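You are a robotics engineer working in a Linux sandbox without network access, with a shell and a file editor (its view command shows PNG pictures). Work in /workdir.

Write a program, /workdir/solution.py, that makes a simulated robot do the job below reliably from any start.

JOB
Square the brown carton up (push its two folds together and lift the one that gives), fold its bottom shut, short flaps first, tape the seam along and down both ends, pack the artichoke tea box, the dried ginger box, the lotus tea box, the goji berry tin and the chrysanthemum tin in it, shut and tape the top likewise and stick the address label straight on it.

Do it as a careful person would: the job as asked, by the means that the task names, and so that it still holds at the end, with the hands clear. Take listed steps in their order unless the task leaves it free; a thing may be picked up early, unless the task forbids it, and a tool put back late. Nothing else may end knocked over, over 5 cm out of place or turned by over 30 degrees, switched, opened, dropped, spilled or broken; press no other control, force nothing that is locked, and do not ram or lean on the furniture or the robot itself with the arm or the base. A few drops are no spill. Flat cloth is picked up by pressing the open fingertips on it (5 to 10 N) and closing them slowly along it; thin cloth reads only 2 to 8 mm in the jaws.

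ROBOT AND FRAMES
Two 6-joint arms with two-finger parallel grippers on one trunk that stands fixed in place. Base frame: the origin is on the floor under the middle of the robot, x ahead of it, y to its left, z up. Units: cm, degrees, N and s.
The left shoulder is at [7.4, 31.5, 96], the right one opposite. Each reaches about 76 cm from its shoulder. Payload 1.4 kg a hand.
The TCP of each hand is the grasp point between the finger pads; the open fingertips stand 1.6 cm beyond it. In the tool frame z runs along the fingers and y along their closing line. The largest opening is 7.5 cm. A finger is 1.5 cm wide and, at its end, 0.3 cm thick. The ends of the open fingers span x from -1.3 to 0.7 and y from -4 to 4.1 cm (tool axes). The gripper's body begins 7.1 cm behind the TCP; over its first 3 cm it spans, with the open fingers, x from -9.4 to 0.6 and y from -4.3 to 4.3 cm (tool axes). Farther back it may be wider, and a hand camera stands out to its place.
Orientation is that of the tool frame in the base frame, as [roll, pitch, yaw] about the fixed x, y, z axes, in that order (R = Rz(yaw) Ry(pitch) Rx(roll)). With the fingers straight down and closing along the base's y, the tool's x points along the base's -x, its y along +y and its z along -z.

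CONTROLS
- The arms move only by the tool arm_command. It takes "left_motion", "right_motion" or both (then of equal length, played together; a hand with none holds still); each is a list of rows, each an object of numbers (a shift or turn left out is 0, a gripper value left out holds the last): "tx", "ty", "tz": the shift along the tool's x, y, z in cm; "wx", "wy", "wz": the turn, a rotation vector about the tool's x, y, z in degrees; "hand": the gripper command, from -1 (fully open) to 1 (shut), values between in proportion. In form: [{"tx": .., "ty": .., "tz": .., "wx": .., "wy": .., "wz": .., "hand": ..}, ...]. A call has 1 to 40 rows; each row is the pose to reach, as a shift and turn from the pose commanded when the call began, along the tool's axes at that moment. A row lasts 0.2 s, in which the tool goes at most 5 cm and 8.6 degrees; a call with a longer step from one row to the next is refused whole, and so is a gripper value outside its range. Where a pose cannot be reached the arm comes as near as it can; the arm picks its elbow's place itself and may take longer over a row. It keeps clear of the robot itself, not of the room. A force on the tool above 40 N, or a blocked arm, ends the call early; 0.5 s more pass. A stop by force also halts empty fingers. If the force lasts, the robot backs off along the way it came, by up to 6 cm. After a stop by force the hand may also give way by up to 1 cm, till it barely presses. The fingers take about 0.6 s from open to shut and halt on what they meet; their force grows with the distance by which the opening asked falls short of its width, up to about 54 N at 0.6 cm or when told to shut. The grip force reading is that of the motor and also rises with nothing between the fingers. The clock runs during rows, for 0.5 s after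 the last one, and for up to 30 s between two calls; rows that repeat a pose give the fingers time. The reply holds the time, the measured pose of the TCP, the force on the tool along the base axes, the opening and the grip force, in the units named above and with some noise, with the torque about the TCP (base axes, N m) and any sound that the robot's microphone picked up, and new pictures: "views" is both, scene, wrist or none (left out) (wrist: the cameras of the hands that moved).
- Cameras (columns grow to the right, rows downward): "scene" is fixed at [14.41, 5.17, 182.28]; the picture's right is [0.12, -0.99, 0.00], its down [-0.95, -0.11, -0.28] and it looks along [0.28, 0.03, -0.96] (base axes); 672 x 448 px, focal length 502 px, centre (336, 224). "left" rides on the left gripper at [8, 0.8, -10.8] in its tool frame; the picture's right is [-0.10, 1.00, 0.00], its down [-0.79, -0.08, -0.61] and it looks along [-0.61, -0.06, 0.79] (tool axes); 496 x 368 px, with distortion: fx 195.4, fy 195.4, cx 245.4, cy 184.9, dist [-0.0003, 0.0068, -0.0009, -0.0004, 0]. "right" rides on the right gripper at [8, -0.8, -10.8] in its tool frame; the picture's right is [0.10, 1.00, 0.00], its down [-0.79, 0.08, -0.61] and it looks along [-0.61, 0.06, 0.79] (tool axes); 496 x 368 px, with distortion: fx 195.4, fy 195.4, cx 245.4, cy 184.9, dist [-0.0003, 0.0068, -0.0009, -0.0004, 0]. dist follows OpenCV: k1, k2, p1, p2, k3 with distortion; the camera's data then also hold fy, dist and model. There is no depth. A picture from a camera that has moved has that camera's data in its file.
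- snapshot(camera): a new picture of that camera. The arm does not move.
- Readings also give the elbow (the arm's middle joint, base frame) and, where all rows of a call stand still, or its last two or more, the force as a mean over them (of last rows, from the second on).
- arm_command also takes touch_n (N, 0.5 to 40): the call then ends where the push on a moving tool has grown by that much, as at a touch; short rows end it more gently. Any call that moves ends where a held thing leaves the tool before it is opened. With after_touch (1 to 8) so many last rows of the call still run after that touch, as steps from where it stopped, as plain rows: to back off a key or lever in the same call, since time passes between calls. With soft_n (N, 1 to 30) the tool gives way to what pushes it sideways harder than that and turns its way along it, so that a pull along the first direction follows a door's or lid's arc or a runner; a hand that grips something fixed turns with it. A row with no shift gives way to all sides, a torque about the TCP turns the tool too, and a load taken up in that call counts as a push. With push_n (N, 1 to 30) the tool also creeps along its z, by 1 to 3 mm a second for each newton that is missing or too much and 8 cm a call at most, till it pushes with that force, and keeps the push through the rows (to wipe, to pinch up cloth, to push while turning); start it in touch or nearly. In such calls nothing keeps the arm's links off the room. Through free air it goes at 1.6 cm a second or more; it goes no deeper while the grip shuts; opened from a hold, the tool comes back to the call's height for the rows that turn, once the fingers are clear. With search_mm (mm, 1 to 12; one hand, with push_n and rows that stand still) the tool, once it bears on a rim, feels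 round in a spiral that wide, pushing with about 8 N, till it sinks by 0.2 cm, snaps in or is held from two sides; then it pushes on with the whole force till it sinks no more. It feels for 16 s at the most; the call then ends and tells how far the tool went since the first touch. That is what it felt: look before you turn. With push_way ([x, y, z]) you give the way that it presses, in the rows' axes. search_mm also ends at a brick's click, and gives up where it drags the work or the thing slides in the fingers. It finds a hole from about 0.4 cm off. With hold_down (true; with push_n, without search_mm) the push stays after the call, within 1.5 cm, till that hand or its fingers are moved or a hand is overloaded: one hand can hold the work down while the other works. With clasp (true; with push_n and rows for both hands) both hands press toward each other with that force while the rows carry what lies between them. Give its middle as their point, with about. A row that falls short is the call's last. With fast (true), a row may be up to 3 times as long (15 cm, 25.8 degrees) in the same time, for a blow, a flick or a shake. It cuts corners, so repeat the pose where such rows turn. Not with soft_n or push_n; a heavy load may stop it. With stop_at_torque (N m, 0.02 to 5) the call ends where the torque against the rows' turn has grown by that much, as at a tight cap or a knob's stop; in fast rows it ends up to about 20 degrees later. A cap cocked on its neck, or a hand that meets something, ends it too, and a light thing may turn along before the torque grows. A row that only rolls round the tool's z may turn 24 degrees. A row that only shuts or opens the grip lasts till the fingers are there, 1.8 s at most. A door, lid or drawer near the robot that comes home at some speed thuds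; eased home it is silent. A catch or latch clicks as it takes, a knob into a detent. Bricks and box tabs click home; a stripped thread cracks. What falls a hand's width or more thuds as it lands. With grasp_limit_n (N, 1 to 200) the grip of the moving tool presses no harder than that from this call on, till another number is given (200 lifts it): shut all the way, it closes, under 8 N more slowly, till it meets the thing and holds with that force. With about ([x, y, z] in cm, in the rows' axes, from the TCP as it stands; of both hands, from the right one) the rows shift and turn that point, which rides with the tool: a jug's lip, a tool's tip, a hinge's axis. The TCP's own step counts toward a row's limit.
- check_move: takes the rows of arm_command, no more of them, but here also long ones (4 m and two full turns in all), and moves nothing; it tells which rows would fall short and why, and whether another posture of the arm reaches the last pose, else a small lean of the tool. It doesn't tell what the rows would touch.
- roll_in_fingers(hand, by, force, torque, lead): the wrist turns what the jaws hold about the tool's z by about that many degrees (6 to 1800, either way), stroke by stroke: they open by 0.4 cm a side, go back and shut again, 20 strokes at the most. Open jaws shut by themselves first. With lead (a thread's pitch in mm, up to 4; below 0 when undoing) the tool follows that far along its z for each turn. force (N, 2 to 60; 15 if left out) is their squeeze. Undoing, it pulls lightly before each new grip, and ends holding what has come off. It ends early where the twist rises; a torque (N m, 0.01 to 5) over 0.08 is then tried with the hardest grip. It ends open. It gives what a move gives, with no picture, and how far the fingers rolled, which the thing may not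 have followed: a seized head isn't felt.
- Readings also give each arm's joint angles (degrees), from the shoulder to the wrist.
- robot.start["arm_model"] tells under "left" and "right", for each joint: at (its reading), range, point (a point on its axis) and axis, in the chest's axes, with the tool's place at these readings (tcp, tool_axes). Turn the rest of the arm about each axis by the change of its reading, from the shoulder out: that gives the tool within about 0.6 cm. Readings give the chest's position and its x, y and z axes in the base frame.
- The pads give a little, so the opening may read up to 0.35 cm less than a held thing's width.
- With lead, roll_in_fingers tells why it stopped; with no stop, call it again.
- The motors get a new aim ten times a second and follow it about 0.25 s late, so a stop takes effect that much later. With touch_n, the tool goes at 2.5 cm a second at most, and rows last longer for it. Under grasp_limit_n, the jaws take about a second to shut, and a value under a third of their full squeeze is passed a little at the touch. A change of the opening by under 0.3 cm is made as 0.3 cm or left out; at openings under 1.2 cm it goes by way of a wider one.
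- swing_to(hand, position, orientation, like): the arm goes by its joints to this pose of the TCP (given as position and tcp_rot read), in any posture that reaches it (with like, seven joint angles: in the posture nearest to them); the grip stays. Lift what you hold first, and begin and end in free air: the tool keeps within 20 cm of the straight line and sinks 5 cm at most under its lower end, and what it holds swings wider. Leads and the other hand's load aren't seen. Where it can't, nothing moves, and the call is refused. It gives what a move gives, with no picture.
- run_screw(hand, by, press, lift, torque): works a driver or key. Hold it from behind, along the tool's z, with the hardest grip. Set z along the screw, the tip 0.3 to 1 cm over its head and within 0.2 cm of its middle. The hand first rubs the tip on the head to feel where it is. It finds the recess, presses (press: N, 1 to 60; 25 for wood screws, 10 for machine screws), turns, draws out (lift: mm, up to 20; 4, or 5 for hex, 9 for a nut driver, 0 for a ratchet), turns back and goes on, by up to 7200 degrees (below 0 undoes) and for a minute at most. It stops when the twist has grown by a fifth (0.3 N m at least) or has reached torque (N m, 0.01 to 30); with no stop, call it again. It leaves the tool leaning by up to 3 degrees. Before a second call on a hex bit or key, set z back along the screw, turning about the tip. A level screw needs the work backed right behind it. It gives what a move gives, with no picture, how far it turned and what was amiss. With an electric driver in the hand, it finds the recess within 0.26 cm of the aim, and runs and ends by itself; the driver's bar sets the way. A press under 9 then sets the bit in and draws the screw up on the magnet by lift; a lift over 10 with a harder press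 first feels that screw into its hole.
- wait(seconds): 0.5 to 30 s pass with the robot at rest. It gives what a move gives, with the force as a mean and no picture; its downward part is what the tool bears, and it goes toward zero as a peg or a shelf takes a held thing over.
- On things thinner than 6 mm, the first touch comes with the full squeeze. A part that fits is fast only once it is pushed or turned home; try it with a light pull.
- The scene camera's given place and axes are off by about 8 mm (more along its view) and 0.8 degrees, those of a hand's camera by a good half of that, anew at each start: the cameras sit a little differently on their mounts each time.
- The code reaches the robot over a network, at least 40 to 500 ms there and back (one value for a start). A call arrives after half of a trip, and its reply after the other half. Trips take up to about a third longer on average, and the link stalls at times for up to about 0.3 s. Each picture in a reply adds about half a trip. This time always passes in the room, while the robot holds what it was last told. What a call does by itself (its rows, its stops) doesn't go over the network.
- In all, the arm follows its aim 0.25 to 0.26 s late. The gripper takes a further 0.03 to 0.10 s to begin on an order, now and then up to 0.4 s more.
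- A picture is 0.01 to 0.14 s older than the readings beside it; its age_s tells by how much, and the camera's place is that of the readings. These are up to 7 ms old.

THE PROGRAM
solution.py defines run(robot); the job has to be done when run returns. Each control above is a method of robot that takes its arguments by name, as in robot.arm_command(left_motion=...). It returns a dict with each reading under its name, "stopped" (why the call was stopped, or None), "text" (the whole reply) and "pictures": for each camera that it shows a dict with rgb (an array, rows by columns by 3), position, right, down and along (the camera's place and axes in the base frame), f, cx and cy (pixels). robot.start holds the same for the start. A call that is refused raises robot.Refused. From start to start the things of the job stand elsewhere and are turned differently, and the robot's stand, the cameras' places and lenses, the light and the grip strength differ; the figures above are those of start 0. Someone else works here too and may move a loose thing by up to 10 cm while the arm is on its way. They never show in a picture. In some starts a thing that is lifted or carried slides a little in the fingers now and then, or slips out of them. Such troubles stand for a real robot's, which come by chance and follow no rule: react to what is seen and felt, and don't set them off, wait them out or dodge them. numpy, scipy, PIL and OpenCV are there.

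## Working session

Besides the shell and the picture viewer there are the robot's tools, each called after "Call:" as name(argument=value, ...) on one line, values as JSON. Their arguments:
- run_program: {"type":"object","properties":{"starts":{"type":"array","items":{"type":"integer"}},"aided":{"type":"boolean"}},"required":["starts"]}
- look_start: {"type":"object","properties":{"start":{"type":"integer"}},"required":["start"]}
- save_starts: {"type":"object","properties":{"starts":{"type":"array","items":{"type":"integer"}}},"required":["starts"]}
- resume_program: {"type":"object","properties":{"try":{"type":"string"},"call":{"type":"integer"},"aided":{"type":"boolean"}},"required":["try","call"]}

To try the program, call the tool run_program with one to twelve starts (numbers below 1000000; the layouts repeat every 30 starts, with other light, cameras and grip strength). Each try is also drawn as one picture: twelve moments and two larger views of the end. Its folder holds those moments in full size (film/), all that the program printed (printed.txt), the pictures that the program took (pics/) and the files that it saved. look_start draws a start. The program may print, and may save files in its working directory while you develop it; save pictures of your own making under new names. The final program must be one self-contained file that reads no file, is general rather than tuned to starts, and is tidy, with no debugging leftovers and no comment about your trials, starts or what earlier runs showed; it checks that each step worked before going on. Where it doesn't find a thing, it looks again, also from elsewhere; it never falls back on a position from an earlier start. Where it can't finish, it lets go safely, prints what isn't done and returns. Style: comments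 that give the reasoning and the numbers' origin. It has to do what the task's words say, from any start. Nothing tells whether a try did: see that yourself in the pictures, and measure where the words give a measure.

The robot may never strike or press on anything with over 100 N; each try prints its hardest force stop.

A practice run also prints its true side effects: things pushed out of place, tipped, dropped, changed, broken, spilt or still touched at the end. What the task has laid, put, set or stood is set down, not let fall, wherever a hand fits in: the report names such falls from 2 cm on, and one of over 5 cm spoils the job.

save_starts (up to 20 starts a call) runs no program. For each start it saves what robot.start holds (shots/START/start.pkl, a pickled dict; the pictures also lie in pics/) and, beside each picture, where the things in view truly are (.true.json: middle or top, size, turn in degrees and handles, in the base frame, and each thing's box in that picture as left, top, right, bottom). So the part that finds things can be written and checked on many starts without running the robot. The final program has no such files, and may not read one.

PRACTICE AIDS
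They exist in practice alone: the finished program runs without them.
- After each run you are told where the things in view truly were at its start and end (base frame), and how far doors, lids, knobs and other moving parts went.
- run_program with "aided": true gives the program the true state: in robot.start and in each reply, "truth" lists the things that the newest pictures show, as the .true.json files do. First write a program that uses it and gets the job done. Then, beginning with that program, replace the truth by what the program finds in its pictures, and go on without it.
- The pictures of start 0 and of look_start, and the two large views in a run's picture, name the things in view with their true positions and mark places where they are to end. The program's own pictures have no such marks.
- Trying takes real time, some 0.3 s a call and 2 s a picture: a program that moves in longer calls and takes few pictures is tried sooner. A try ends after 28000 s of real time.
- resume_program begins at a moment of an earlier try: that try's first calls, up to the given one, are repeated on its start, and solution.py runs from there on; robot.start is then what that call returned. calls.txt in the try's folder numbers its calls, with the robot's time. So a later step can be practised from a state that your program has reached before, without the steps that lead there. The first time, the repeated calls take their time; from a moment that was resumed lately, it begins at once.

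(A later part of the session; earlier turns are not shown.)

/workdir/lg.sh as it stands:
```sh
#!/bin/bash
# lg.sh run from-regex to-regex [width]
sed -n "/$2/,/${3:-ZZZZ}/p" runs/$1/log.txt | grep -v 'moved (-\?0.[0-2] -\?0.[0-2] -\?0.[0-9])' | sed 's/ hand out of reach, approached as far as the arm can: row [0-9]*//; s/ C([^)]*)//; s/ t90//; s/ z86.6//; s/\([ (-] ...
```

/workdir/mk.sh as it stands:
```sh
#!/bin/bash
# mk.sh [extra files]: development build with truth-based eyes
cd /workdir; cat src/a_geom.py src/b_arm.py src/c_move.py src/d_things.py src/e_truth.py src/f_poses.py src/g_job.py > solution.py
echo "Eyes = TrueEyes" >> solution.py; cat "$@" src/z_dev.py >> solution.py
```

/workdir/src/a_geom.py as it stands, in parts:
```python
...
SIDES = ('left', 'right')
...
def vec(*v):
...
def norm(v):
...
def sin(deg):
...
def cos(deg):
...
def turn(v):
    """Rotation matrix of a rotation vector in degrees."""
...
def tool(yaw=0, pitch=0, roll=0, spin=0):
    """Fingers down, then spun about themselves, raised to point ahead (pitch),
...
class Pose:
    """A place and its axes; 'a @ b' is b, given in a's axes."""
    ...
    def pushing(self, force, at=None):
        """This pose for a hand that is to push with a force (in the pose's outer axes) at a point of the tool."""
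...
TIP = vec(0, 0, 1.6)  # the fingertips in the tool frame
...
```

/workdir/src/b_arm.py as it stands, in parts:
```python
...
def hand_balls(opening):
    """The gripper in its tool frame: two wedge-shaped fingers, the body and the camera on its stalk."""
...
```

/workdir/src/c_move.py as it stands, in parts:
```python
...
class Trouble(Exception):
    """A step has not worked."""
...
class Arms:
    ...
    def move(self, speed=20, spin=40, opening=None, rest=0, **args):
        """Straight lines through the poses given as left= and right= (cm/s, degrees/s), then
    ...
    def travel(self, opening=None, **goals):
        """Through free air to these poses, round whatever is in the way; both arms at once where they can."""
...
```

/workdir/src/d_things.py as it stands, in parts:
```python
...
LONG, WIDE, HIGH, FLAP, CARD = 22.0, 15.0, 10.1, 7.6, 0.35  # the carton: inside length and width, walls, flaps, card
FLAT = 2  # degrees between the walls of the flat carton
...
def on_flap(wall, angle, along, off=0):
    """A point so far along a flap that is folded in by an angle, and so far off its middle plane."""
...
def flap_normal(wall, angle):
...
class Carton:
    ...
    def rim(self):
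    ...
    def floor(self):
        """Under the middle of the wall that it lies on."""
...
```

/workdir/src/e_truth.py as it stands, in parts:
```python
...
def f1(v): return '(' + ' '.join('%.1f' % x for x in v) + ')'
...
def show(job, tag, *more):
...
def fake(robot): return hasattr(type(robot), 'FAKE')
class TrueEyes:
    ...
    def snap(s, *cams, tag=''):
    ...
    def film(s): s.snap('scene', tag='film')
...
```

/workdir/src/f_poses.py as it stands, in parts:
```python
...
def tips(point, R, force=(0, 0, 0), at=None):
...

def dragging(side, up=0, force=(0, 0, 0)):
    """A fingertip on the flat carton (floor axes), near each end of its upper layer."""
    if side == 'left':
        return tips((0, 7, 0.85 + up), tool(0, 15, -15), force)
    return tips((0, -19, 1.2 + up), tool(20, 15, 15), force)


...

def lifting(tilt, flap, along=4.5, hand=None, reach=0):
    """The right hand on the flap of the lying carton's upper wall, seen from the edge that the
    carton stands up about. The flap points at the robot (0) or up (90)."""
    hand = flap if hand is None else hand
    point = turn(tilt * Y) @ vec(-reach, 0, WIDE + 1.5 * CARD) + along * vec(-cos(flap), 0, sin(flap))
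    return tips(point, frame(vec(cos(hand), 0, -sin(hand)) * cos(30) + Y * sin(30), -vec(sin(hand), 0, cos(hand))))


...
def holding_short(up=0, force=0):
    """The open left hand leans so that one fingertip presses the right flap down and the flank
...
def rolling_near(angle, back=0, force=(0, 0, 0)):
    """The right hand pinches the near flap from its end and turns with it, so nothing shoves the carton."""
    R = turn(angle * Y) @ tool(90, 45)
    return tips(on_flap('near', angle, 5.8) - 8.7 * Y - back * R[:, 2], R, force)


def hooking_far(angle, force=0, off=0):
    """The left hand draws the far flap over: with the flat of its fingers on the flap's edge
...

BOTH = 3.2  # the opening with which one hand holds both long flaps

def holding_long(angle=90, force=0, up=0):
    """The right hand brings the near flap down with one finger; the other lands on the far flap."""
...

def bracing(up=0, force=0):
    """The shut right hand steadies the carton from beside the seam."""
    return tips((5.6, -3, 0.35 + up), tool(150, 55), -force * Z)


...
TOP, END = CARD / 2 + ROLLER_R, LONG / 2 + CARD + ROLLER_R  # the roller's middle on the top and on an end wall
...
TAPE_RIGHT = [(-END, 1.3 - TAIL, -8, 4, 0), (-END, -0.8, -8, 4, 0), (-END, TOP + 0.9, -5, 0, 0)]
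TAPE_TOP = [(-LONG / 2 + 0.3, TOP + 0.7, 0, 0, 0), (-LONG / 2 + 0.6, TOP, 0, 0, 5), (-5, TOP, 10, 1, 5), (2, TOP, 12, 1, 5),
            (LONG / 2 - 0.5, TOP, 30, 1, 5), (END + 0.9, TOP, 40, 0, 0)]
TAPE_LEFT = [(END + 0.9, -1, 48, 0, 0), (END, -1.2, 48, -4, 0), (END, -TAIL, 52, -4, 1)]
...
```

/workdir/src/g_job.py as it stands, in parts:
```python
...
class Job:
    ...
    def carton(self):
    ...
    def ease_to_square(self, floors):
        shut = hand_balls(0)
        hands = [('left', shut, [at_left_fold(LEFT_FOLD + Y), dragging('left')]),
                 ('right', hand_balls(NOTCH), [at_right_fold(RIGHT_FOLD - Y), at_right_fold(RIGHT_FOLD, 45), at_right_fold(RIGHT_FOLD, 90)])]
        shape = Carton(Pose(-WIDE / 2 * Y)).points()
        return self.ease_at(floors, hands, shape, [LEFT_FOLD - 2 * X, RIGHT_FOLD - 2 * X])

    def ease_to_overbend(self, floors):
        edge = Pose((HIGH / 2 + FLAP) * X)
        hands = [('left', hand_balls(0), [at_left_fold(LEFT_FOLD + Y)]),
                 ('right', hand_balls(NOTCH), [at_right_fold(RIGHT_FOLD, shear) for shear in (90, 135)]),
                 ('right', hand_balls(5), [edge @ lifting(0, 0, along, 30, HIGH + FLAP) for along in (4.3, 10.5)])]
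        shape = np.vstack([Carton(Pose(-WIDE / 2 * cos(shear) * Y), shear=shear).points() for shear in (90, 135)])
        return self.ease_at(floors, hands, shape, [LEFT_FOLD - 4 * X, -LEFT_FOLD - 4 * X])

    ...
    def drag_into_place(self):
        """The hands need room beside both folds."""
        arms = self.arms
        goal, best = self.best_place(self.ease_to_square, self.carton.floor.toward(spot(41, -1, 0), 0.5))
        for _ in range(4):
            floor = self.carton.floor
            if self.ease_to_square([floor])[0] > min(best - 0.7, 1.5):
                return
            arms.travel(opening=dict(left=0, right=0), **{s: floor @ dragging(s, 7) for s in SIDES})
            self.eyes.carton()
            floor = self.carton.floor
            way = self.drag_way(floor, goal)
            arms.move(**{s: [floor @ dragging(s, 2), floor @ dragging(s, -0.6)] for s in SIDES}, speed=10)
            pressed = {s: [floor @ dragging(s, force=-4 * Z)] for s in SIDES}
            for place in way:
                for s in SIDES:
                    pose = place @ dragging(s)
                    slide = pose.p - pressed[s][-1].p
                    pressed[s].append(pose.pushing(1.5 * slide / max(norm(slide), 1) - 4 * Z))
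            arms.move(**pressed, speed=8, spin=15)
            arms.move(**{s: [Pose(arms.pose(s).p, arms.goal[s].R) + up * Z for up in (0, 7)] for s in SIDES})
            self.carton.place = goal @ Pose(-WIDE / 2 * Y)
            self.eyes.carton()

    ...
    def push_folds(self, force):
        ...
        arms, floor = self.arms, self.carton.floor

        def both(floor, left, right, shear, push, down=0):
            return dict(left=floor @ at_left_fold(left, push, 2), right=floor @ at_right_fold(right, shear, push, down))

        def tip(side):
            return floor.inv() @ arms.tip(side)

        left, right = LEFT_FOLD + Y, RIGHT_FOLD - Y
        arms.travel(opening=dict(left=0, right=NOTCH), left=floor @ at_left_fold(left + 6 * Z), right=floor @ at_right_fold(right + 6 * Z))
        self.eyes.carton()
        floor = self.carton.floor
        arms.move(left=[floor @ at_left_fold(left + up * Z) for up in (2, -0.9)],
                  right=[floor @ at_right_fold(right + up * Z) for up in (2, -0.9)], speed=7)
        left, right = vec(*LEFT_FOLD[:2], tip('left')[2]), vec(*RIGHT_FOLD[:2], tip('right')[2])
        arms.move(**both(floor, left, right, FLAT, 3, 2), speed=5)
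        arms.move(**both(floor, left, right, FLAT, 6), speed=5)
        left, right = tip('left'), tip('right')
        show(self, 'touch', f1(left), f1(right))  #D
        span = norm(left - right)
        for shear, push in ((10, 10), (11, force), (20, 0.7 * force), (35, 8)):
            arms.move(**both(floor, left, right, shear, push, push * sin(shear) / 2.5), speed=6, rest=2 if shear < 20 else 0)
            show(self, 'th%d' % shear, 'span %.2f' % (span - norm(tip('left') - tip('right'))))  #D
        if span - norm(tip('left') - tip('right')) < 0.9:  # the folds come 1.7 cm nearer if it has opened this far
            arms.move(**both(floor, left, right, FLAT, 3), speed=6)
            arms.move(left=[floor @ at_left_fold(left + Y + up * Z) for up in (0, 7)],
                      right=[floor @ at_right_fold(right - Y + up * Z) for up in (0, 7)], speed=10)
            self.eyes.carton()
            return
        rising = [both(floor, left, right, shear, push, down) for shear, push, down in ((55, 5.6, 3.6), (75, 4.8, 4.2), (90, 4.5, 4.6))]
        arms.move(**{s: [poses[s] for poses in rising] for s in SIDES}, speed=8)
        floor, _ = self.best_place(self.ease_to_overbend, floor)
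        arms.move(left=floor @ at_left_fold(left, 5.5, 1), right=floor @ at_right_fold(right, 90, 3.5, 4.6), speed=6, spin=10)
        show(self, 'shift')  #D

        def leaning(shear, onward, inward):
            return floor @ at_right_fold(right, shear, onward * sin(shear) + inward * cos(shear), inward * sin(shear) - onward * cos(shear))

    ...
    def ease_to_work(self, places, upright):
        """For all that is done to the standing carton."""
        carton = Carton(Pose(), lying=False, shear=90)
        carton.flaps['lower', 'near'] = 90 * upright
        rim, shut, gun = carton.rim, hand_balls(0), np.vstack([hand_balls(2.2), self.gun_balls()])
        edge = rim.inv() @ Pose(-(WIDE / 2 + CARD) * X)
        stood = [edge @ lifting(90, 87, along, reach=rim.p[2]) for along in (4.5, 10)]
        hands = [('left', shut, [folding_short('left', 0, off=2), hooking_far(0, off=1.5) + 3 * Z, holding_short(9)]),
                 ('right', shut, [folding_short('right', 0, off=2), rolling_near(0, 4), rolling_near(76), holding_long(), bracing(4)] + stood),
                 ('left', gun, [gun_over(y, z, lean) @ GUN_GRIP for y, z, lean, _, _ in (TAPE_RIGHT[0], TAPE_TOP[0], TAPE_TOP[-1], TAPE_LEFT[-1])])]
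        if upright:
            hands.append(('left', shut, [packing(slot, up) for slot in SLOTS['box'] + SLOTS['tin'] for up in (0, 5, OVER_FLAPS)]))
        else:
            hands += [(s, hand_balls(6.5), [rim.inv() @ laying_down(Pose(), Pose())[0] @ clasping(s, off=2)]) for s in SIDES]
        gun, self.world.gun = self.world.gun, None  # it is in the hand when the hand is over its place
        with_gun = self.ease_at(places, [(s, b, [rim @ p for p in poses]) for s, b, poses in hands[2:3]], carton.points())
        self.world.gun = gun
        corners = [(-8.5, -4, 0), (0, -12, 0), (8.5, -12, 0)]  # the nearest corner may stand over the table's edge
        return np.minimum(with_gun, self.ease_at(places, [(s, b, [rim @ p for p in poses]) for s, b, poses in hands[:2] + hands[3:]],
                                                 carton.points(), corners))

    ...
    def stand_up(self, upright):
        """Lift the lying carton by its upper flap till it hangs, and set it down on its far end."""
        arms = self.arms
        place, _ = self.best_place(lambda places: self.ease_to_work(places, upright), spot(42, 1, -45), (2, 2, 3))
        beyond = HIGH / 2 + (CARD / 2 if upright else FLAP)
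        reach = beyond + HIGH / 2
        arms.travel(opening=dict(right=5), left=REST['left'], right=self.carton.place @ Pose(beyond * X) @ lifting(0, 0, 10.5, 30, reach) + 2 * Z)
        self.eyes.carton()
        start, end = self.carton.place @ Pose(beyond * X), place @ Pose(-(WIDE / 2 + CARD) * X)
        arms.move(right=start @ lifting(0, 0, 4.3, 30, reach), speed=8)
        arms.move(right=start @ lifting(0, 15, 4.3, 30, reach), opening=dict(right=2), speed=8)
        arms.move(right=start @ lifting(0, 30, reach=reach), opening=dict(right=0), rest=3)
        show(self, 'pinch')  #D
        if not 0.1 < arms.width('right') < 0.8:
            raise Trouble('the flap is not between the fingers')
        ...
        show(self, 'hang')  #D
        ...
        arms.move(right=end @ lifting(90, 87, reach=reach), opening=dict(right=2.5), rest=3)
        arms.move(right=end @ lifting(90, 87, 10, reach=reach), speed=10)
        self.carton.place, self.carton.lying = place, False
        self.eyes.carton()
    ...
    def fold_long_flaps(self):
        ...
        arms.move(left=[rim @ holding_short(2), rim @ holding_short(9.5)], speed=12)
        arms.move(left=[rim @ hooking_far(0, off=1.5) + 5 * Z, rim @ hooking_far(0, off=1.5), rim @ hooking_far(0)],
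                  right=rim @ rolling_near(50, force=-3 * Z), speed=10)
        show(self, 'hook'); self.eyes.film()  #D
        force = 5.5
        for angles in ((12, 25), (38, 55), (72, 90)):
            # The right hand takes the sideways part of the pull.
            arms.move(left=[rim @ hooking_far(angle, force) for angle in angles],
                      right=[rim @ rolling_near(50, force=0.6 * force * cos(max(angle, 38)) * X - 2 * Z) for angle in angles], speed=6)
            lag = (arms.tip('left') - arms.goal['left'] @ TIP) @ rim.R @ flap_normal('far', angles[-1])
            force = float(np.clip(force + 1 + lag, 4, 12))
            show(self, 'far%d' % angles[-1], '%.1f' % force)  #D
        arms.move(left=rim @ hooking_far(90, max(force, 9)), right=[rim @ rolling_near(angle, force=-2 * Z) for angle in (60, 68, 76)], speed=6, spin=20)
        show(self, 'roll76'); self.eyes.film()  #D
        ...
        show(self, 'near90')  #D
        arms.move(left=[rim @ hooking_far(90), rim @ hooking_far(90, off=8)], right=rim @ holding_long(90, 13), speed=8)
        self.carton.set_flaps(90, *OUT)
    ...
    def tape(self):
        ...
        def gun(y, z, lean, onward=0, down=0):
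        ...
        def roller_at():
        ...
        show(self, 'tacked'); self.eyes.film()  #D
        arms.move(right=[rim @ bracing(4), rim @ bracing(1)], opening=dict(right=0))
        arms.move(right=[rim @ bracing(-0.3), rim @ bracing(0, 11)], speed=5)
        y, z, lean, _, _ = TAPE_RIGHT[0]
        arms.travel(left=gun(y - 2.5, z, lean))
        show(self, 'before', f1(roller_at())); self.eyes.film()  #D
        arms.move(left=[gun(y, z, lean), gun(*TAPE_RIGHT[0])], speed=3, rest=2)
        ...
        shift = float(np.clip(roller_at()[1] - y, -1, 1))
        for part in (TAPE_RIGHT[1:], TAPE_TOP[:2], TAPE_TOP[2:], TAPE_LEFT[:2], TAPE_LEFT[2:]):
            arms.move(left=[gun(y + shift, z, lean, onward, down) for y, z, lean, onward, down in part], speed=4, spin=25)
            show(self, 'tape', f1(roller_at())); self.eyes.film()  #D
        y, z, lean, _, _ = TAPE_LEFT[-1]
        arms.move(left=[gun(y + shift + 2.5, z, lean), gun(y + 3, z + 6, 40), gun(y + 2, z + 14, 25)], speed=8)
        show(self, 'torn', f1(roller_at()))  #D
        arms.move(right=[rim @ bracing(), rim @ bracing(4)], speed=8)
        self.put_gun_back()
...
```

```bash
cd /workdir; python3 - <<'E'
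def sub(p,*pairs):
    s=open(p).read()
    for a,b in pairs:
        assert a in s,a
        s=s.replace(a,b)
    open(p,'w').write(s)
s=open('src/f_poses.py').read()
a=s.index('def dragging'); b=s.index('def lifting')
s=s[:a]+'''def dragging(floor, side, up=0):
    """A fingertip on the flat carton, near each end of its upper layer. Far out the hand has to
    point ahead; near the robot its camera would then meet the base plate."""
    pitch = np.interp(floor.p[0], [35, 45], [0, 15])
    if side == 'left':
        return floor @ tips((2.5, 7, 0.85 + up), tool(0, pitch, -15))
    return floor @ tips((2.5, -19, 1.2 + up), tool(20, pitch, 15))


LEFT_FOLD, RIGHT_FOLD = vec(0, 11.26, 0.15), vec(0, -26.8, 0.4)  # fingertips against the flat carton's folds
SPACER = 1.45  # with this opening and the outer finger on the table, the inner one meets the right fold halfway up


def at_left_fold(point, push=0, down=0):
    return tips(point, tool(0, 8, -21), (0, -push, -down))


def at_right_fold(point, shear=FLAT, push=0, down=0):
    """The right fold swings about the far end of its wall."""
    return tips(point + WIDE * vec(0, cos(FLAT) - cos(shear), sin(shear) - sin(FLAT)), tool(0, 12, 24), (0, push, -down))


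'''+s[b:]
open('src/f_poses.py','w').write(s)
sub('src/f_poses.py',
 ("""    R = turn(angle * Y) @ tool(90, 45)
    return tips(on_flap('near', angle, 5.8) - 8.7 * Y - back * R[:, 2], R, force)""","""    R = turn(angle * Y) @ tool(90, 52)
    return tips(on_flap('near', angle, 5.7 + back) - (8.9 + back / 2) * Y, R, force)"""),
 ("BOTH = 3.2","BEYOND_FAR = tips((WIDE / 2 + 3, 0, FLAP + 1.8), tool(0, 48))\nBOTH = 3.2"),
 ("def bracing(up=0, force=0):","def bracing(y=-8, up=0, force=0):"),
 ("tips((5.6, -3, 0.35 + up), tool(150, 55), -force * Z)","tips((6, y, 0.35 + up), tool(147 + (y + 8) * -2, 58), -force * Z)"))
s=open('src/g_job.py').read().replace('NOTCH','SPACER'); open('src/g_job.py','w').write(s)
sub('src/g_job.py',
 ("""        shut = hand_balls(0)
        hands = [('left', shut, [at_left_fold(LEFT_FOLD + Y), dragging('left')]),""","""        hands = [('left', hand_balls(0), [at_left_fold(LEFT_FOLD + Y)]),"""),
 ("{s: floor @ dragging(s, 7) for s in SIDES}","{s: dragging(floor, s, 7) for s in SIDES}"),
 ("[floor @ dragging(s, 2), floor @ dragging(s, -0.6)]","[dragging(floor, s, 2), dragging(floor, s, -0.6)]"),
 ("[floor @ dragging(s, force=-4 * Z)]","[dragging(floor, s).pushing(-4.5 * Z)]"),
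 ("pose = place @ dragging(s)","pose = dragging(place, s)"),
 ("pose.pushing(1.5 * slide / max(norm(slide), 1) - 4 * Z)","pose.pushing(2.4 * slide / max(norm(slide), 0.3) - 4.5 * Z)"),
 ("> min(best - 0.7, 1.5):","> min(0.6 * best, best - 0.3, 1.5):"),
 ("""        arms.move(**both(floor, left, right, FLAT, 3, 2), speed=5)
""","""        show(self, 'landed', f1(left), f1(right))  #D
        if left[2] > LEFT_FOLD[2] + 0.5 or right[2] > RIGHT_FOLD[2] + 0.7:
            return back_off()
        arms.move(**both(floor, left, right, FLAT, 3, 2), speed=5)
"""),
 ("""        if span - norm(tip('left') - tip('right')) < 0.9:  # the folds come 1.7 cm nearer if it has opened this far
            arms.move(**both(floor, left, right, FLAT, 3), speed=6)
            arms.move(left=[floor @ at_left_fold(left + Y + up * Z) for up in (0, 7)],
                      right=[floor @ at_right_fold(right - Y + up * Z) for up in (0, 7)], speed=10)
            self.eyes.carton()
            return
""","""            if span - norm(tip('left') - tip('right')) > 3:  # a finger has slipped over its fold
                break
        if not 0.9 < span - norm(tip('left') - tip('right')) < 3:  # the folds come 1.7 cm nearer if it has opened this far
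            arms.move(**both(floor, left, right, FLAT, 2), speed=8)
            return back_off()
"""),
 ("""        left, right = LEFT_FOLD + Y, RIGHT_FOLD - Y
""","""        def back_off():
            arms.move(left=[floor @ at_left_fold(left + Y + up * Z) for up in (0.5, 7)],
                      right=[floor @ at_right_fold(right - Y + up * Z) for up in (0.5, 7)], speed=10)
            self.eyes.carton()

        left, right = LEFT_FOLD + Y, RIGHT_FOLD - Y
"""),
 ("stood = [edge @ lifting(90, 87, along, reach=rim.p[2]) for along in (4.5, 10)]","stood = [edge @ lifting(90, 87, along, reach=rim.p[2]) + 1.5 * X for along in (4.5, 9.5)]"),
 ("lifting(90, 87, 10, reach=reach)","lifting(90, 87, 9.5, reach=reach)"),
 ("place @ Pose(-(WIDE / 2 + CARD) * X)\n        arms.move(right=start","place @ Pose(-(WIDE / 2 + CARD - 1.2) * X)\n        arms.move(right=start"),
 ("hooking_far(0, off=1.5) + 3 * Z, holding_short(9)]","BEYOND_FAR, hooking_far(0, off=1.5), holding_short(9.5)]"),
 ("holding_long(), bracing(4)] + stood","holding_long(), bracing(up=3), bracing(0, 3)] + stood"),
 ("[rim @ hooking_far(0, off=1.5) + 5 * Z, rim @ hooking_far(0, off=1.5), rim @ hooking_far(0)]","[rim @ BEYOND_FAR, rim @ hooking_far(0, off=1.5), rim @ hooking_far(0)]"),
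 ("right=rim @ rolling_near(50, force=-3 * Z), speed=10)","right=rim @ rolling_near(46, force=-3 * Z), speed=10)"),
 ("""        force = 5.5
        for angles in ((12, 25), (38, 55), (72, 90)):
            # The right hand takes the sideways part of the pull.
            arms.move(left=[rim @ hooking_far(angle, force) for angle in angles],
                      right=[rim @ rolling_near(50, force=0.6 * force * cos(max(angle, 38)) * X - 2 * Z) for angle in angles], speed=6)
            lag = (arms.tip('left') - arms.goal['left'] @ TIP) @ rim.R @ flap_normal('far', angles[-1])
            force = float(np.clip(force + 1 + lag, 4, 12))
            show(self, 'far%d' % angles[-1], '%.1f' % force)  #D
""","""
        def pull(force, *angles):
            \"\"\"The right hand takes the sideways part of the pull. Gives how far the left one lags.\"\"\"
            arms.move(left=[rim @ hooking_far(far, force) for far, _ in angles],
                      right=[rim @ rolling_near(near, force=0.6 * force * cos(max(far, 38)) * X - 2 * Z) for far, near in angles], speed=6, spin=15)
            show(self, 'far%d' % angles[-1][0], '%.1f' % force)  #D
            return (arms.tip('left') - arms.goal['left'] @ TIP) @ rim.R @ flap_normal('far', angles[-1][0])

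        # The far flap passes the right fingers while the near one is low, and the short flaps while it is high.
        force = float(np.clip(6.5 + pull(5.5, (12, 46), (25, 46)), 5, 8))
        for extra in (0, 1, 2):
            if pull(force + extra, (38, 45), (55, 43), (62, 57), (70, 52)) < 1.2:
                break
            self.eyes.snap('scene', 'left', 'right', tag='jam')  #D
        else:
            raise Trouble('the far flap jams')
        force = float(np.clip(force + 2.5 + pull(force + 1, (80, 52), (90, 52)), 8, 11))
"""),
 ("hooking_far(90, max(force, 9))","hooking_far(90, force)"),
 ("right=rim @ holding_long(90, 13), speed=8)","right=rim @ holding_long(90, 11), speed=8)"),
 ("""        arms.move(right=[rim @ bracing(4), rim @ bracing(1)], opening=dict(right=0))
        arms.move(right=[rim @ bracing(-0.3), rim @ bracing(0, 11)], speed=5)
        y, z, lean, _, _ = TAPE_RIGHT[0]
        arms.travel(left=gun(y - 2.5, z, lean))
""","""        arms.move(right=[rim @ bracing(up=3), rim @ bracing(up=1)], opening=dict(right=0))
        arms.move(right=[rim @ bracing(up=-0.3), rim @ bracing(force=10)], speed=5)
        y, z, lean, _, _ = TAPE_RIGHT[0]
        arms.move(left=[gun(0, TOP + 4, 12), gun(y - 1.5, TOP + 2, lean), gun(y - 1.7, z, lean)], speed=12)
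"""),
 ("for part in (TAPE_RIGHT[1:], TAPE_TOP[:2], TAPE_TOP[2:], TAPE_LEFT[:2], TAPE_LEFT[2:]):","for part in (TAPE_RIGHT[1:], TAPE_TOP[:2], TAPE_TOP[2:4], TAPE_TOP[4:], TAPE_LEFT[:2], TAPE_LEFT[2:]):"),
 ("""            show(self, 'tape', f1(roller_at())); self.eyes.film()  #D
""","""            show(self, 'tape', f1(roller_at())); self.eyes.film()  #D
            if part == TAPE_TOP[2:4]:
                arms.move(right=[rim @ bracing(), rim @ bracing(up=1.5), rim @ bracing(0, 1.5), rim @ bracing(0, -0.3), rim @ bracing(0, force=10)], speed=8)
"""),
 ("[rim @ bracing(), rim @ bracing(4)], speed=8)","[rim @ bracing(0), rim @ bracing(0, 4)], speed=8)"),
 ("""        arms.move(left=[gun(y + shift + 2.5, z, lean)""","""        self.eyes.snap('left', 'right', tag='tail')  #D
        arms.move(left=[gun(y + shift + 2.5, z, lean)"""))
E
cat > tmp/sub.py <<'E'
def sub(p,*pairs):
    s=open('/workdir/src/'+p).read()
    for a,b in pairs:
        assert a in s,a
        s=s.replace(a,b)
    open('/workdir/src/'+p,'w').write(s)
def between(p,a,b,new):
    s=open('/workdir/src/'+p).read(); i=s.index(a); j=s.index(b,i+1) if b else len(s)
    open('/workdir/src/'+p,'w').write(s[:i]+new+s[j:])
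E
cat > fk.sh <<'E'
#!/bin/bash
cd /workdir; (python3 tmp/fake.py $1 -v > tmp/f1.txt 2>&1 &  python3 tmp/fake.py $2 -v > tmp/f2.txt 2>&1; wait); cat tmp/f1.txt tmp/f2.txt | grep -E "^[0-9]+ t|Error|Trouble|line " | sed 's/fold_long_f/FL/g; s/put_in/PI/g; s/put_gun_bac/PG/g; s/push_folds/PF/g; s/ [A-Za-z]*:arms=[2-9][.0-9]*//g; s/ PI:l.\(10x10x6\|8x5x4\)=0[.0-9]*//g' | cut -c1-${3:-250}
E
chmod +x fk.sh; ./mk.sh /dev/null; ./fk.sh 7,17,29 18,21,0
```

```text
7 t492 E 0.4 1.1 1.7 2.4 2.4 G 0.7 1.6 1.0 1.7 1.1 PF:l.10x10x6=-0.1 PF:r.12x12x8=-0.5 PF:r.11x8x0=-0.4 tape:arms=1.7 PIT:l.j4=3.9 PIT:l.carton=0.6
17 t501 E 0.8 2.4 1.2 2.2 2.0 G 0.4 1.6 1.0 2.0 2.0 PF:l.10x10x6=-0.1 PF:r.11x8x0=0.2 tape:arms=1.7 PI:l.10x10x6=-0.1 PIT:l.j4=3.6
29 t493 E 3.0 3.0 1.8 2.4 2.5 G 0.6 1.6 1.0 2.1 1.5 tape:arms=1.7 PIT:l.j4=4.0
18 t504 E 2.3 3.0 0.7 2.4 1.7 G 0.6 2.1 1.1 1.1 -0.5 stand_up:r.j3=1.6 tape:arms=1.7 PIT:l.j3=-3.7 PIT:l.j4=3.8 PI:l.j3=-3.7
21 t482 E 0.8 1.1 1.7 2.4 2.6 G 0.5 1.6 1.0 1.6 1.1 PF:l.10x10x6=-0.1 PF:r.11x8x0=0.4 tape:arms=1.7
0 t494 E 3.0 3.0 1.8 2.4 2.7 G 0.9 1.6 0.9 1.3 1.8 tape:arms=1.7 PIT:l.j4=3.6
```

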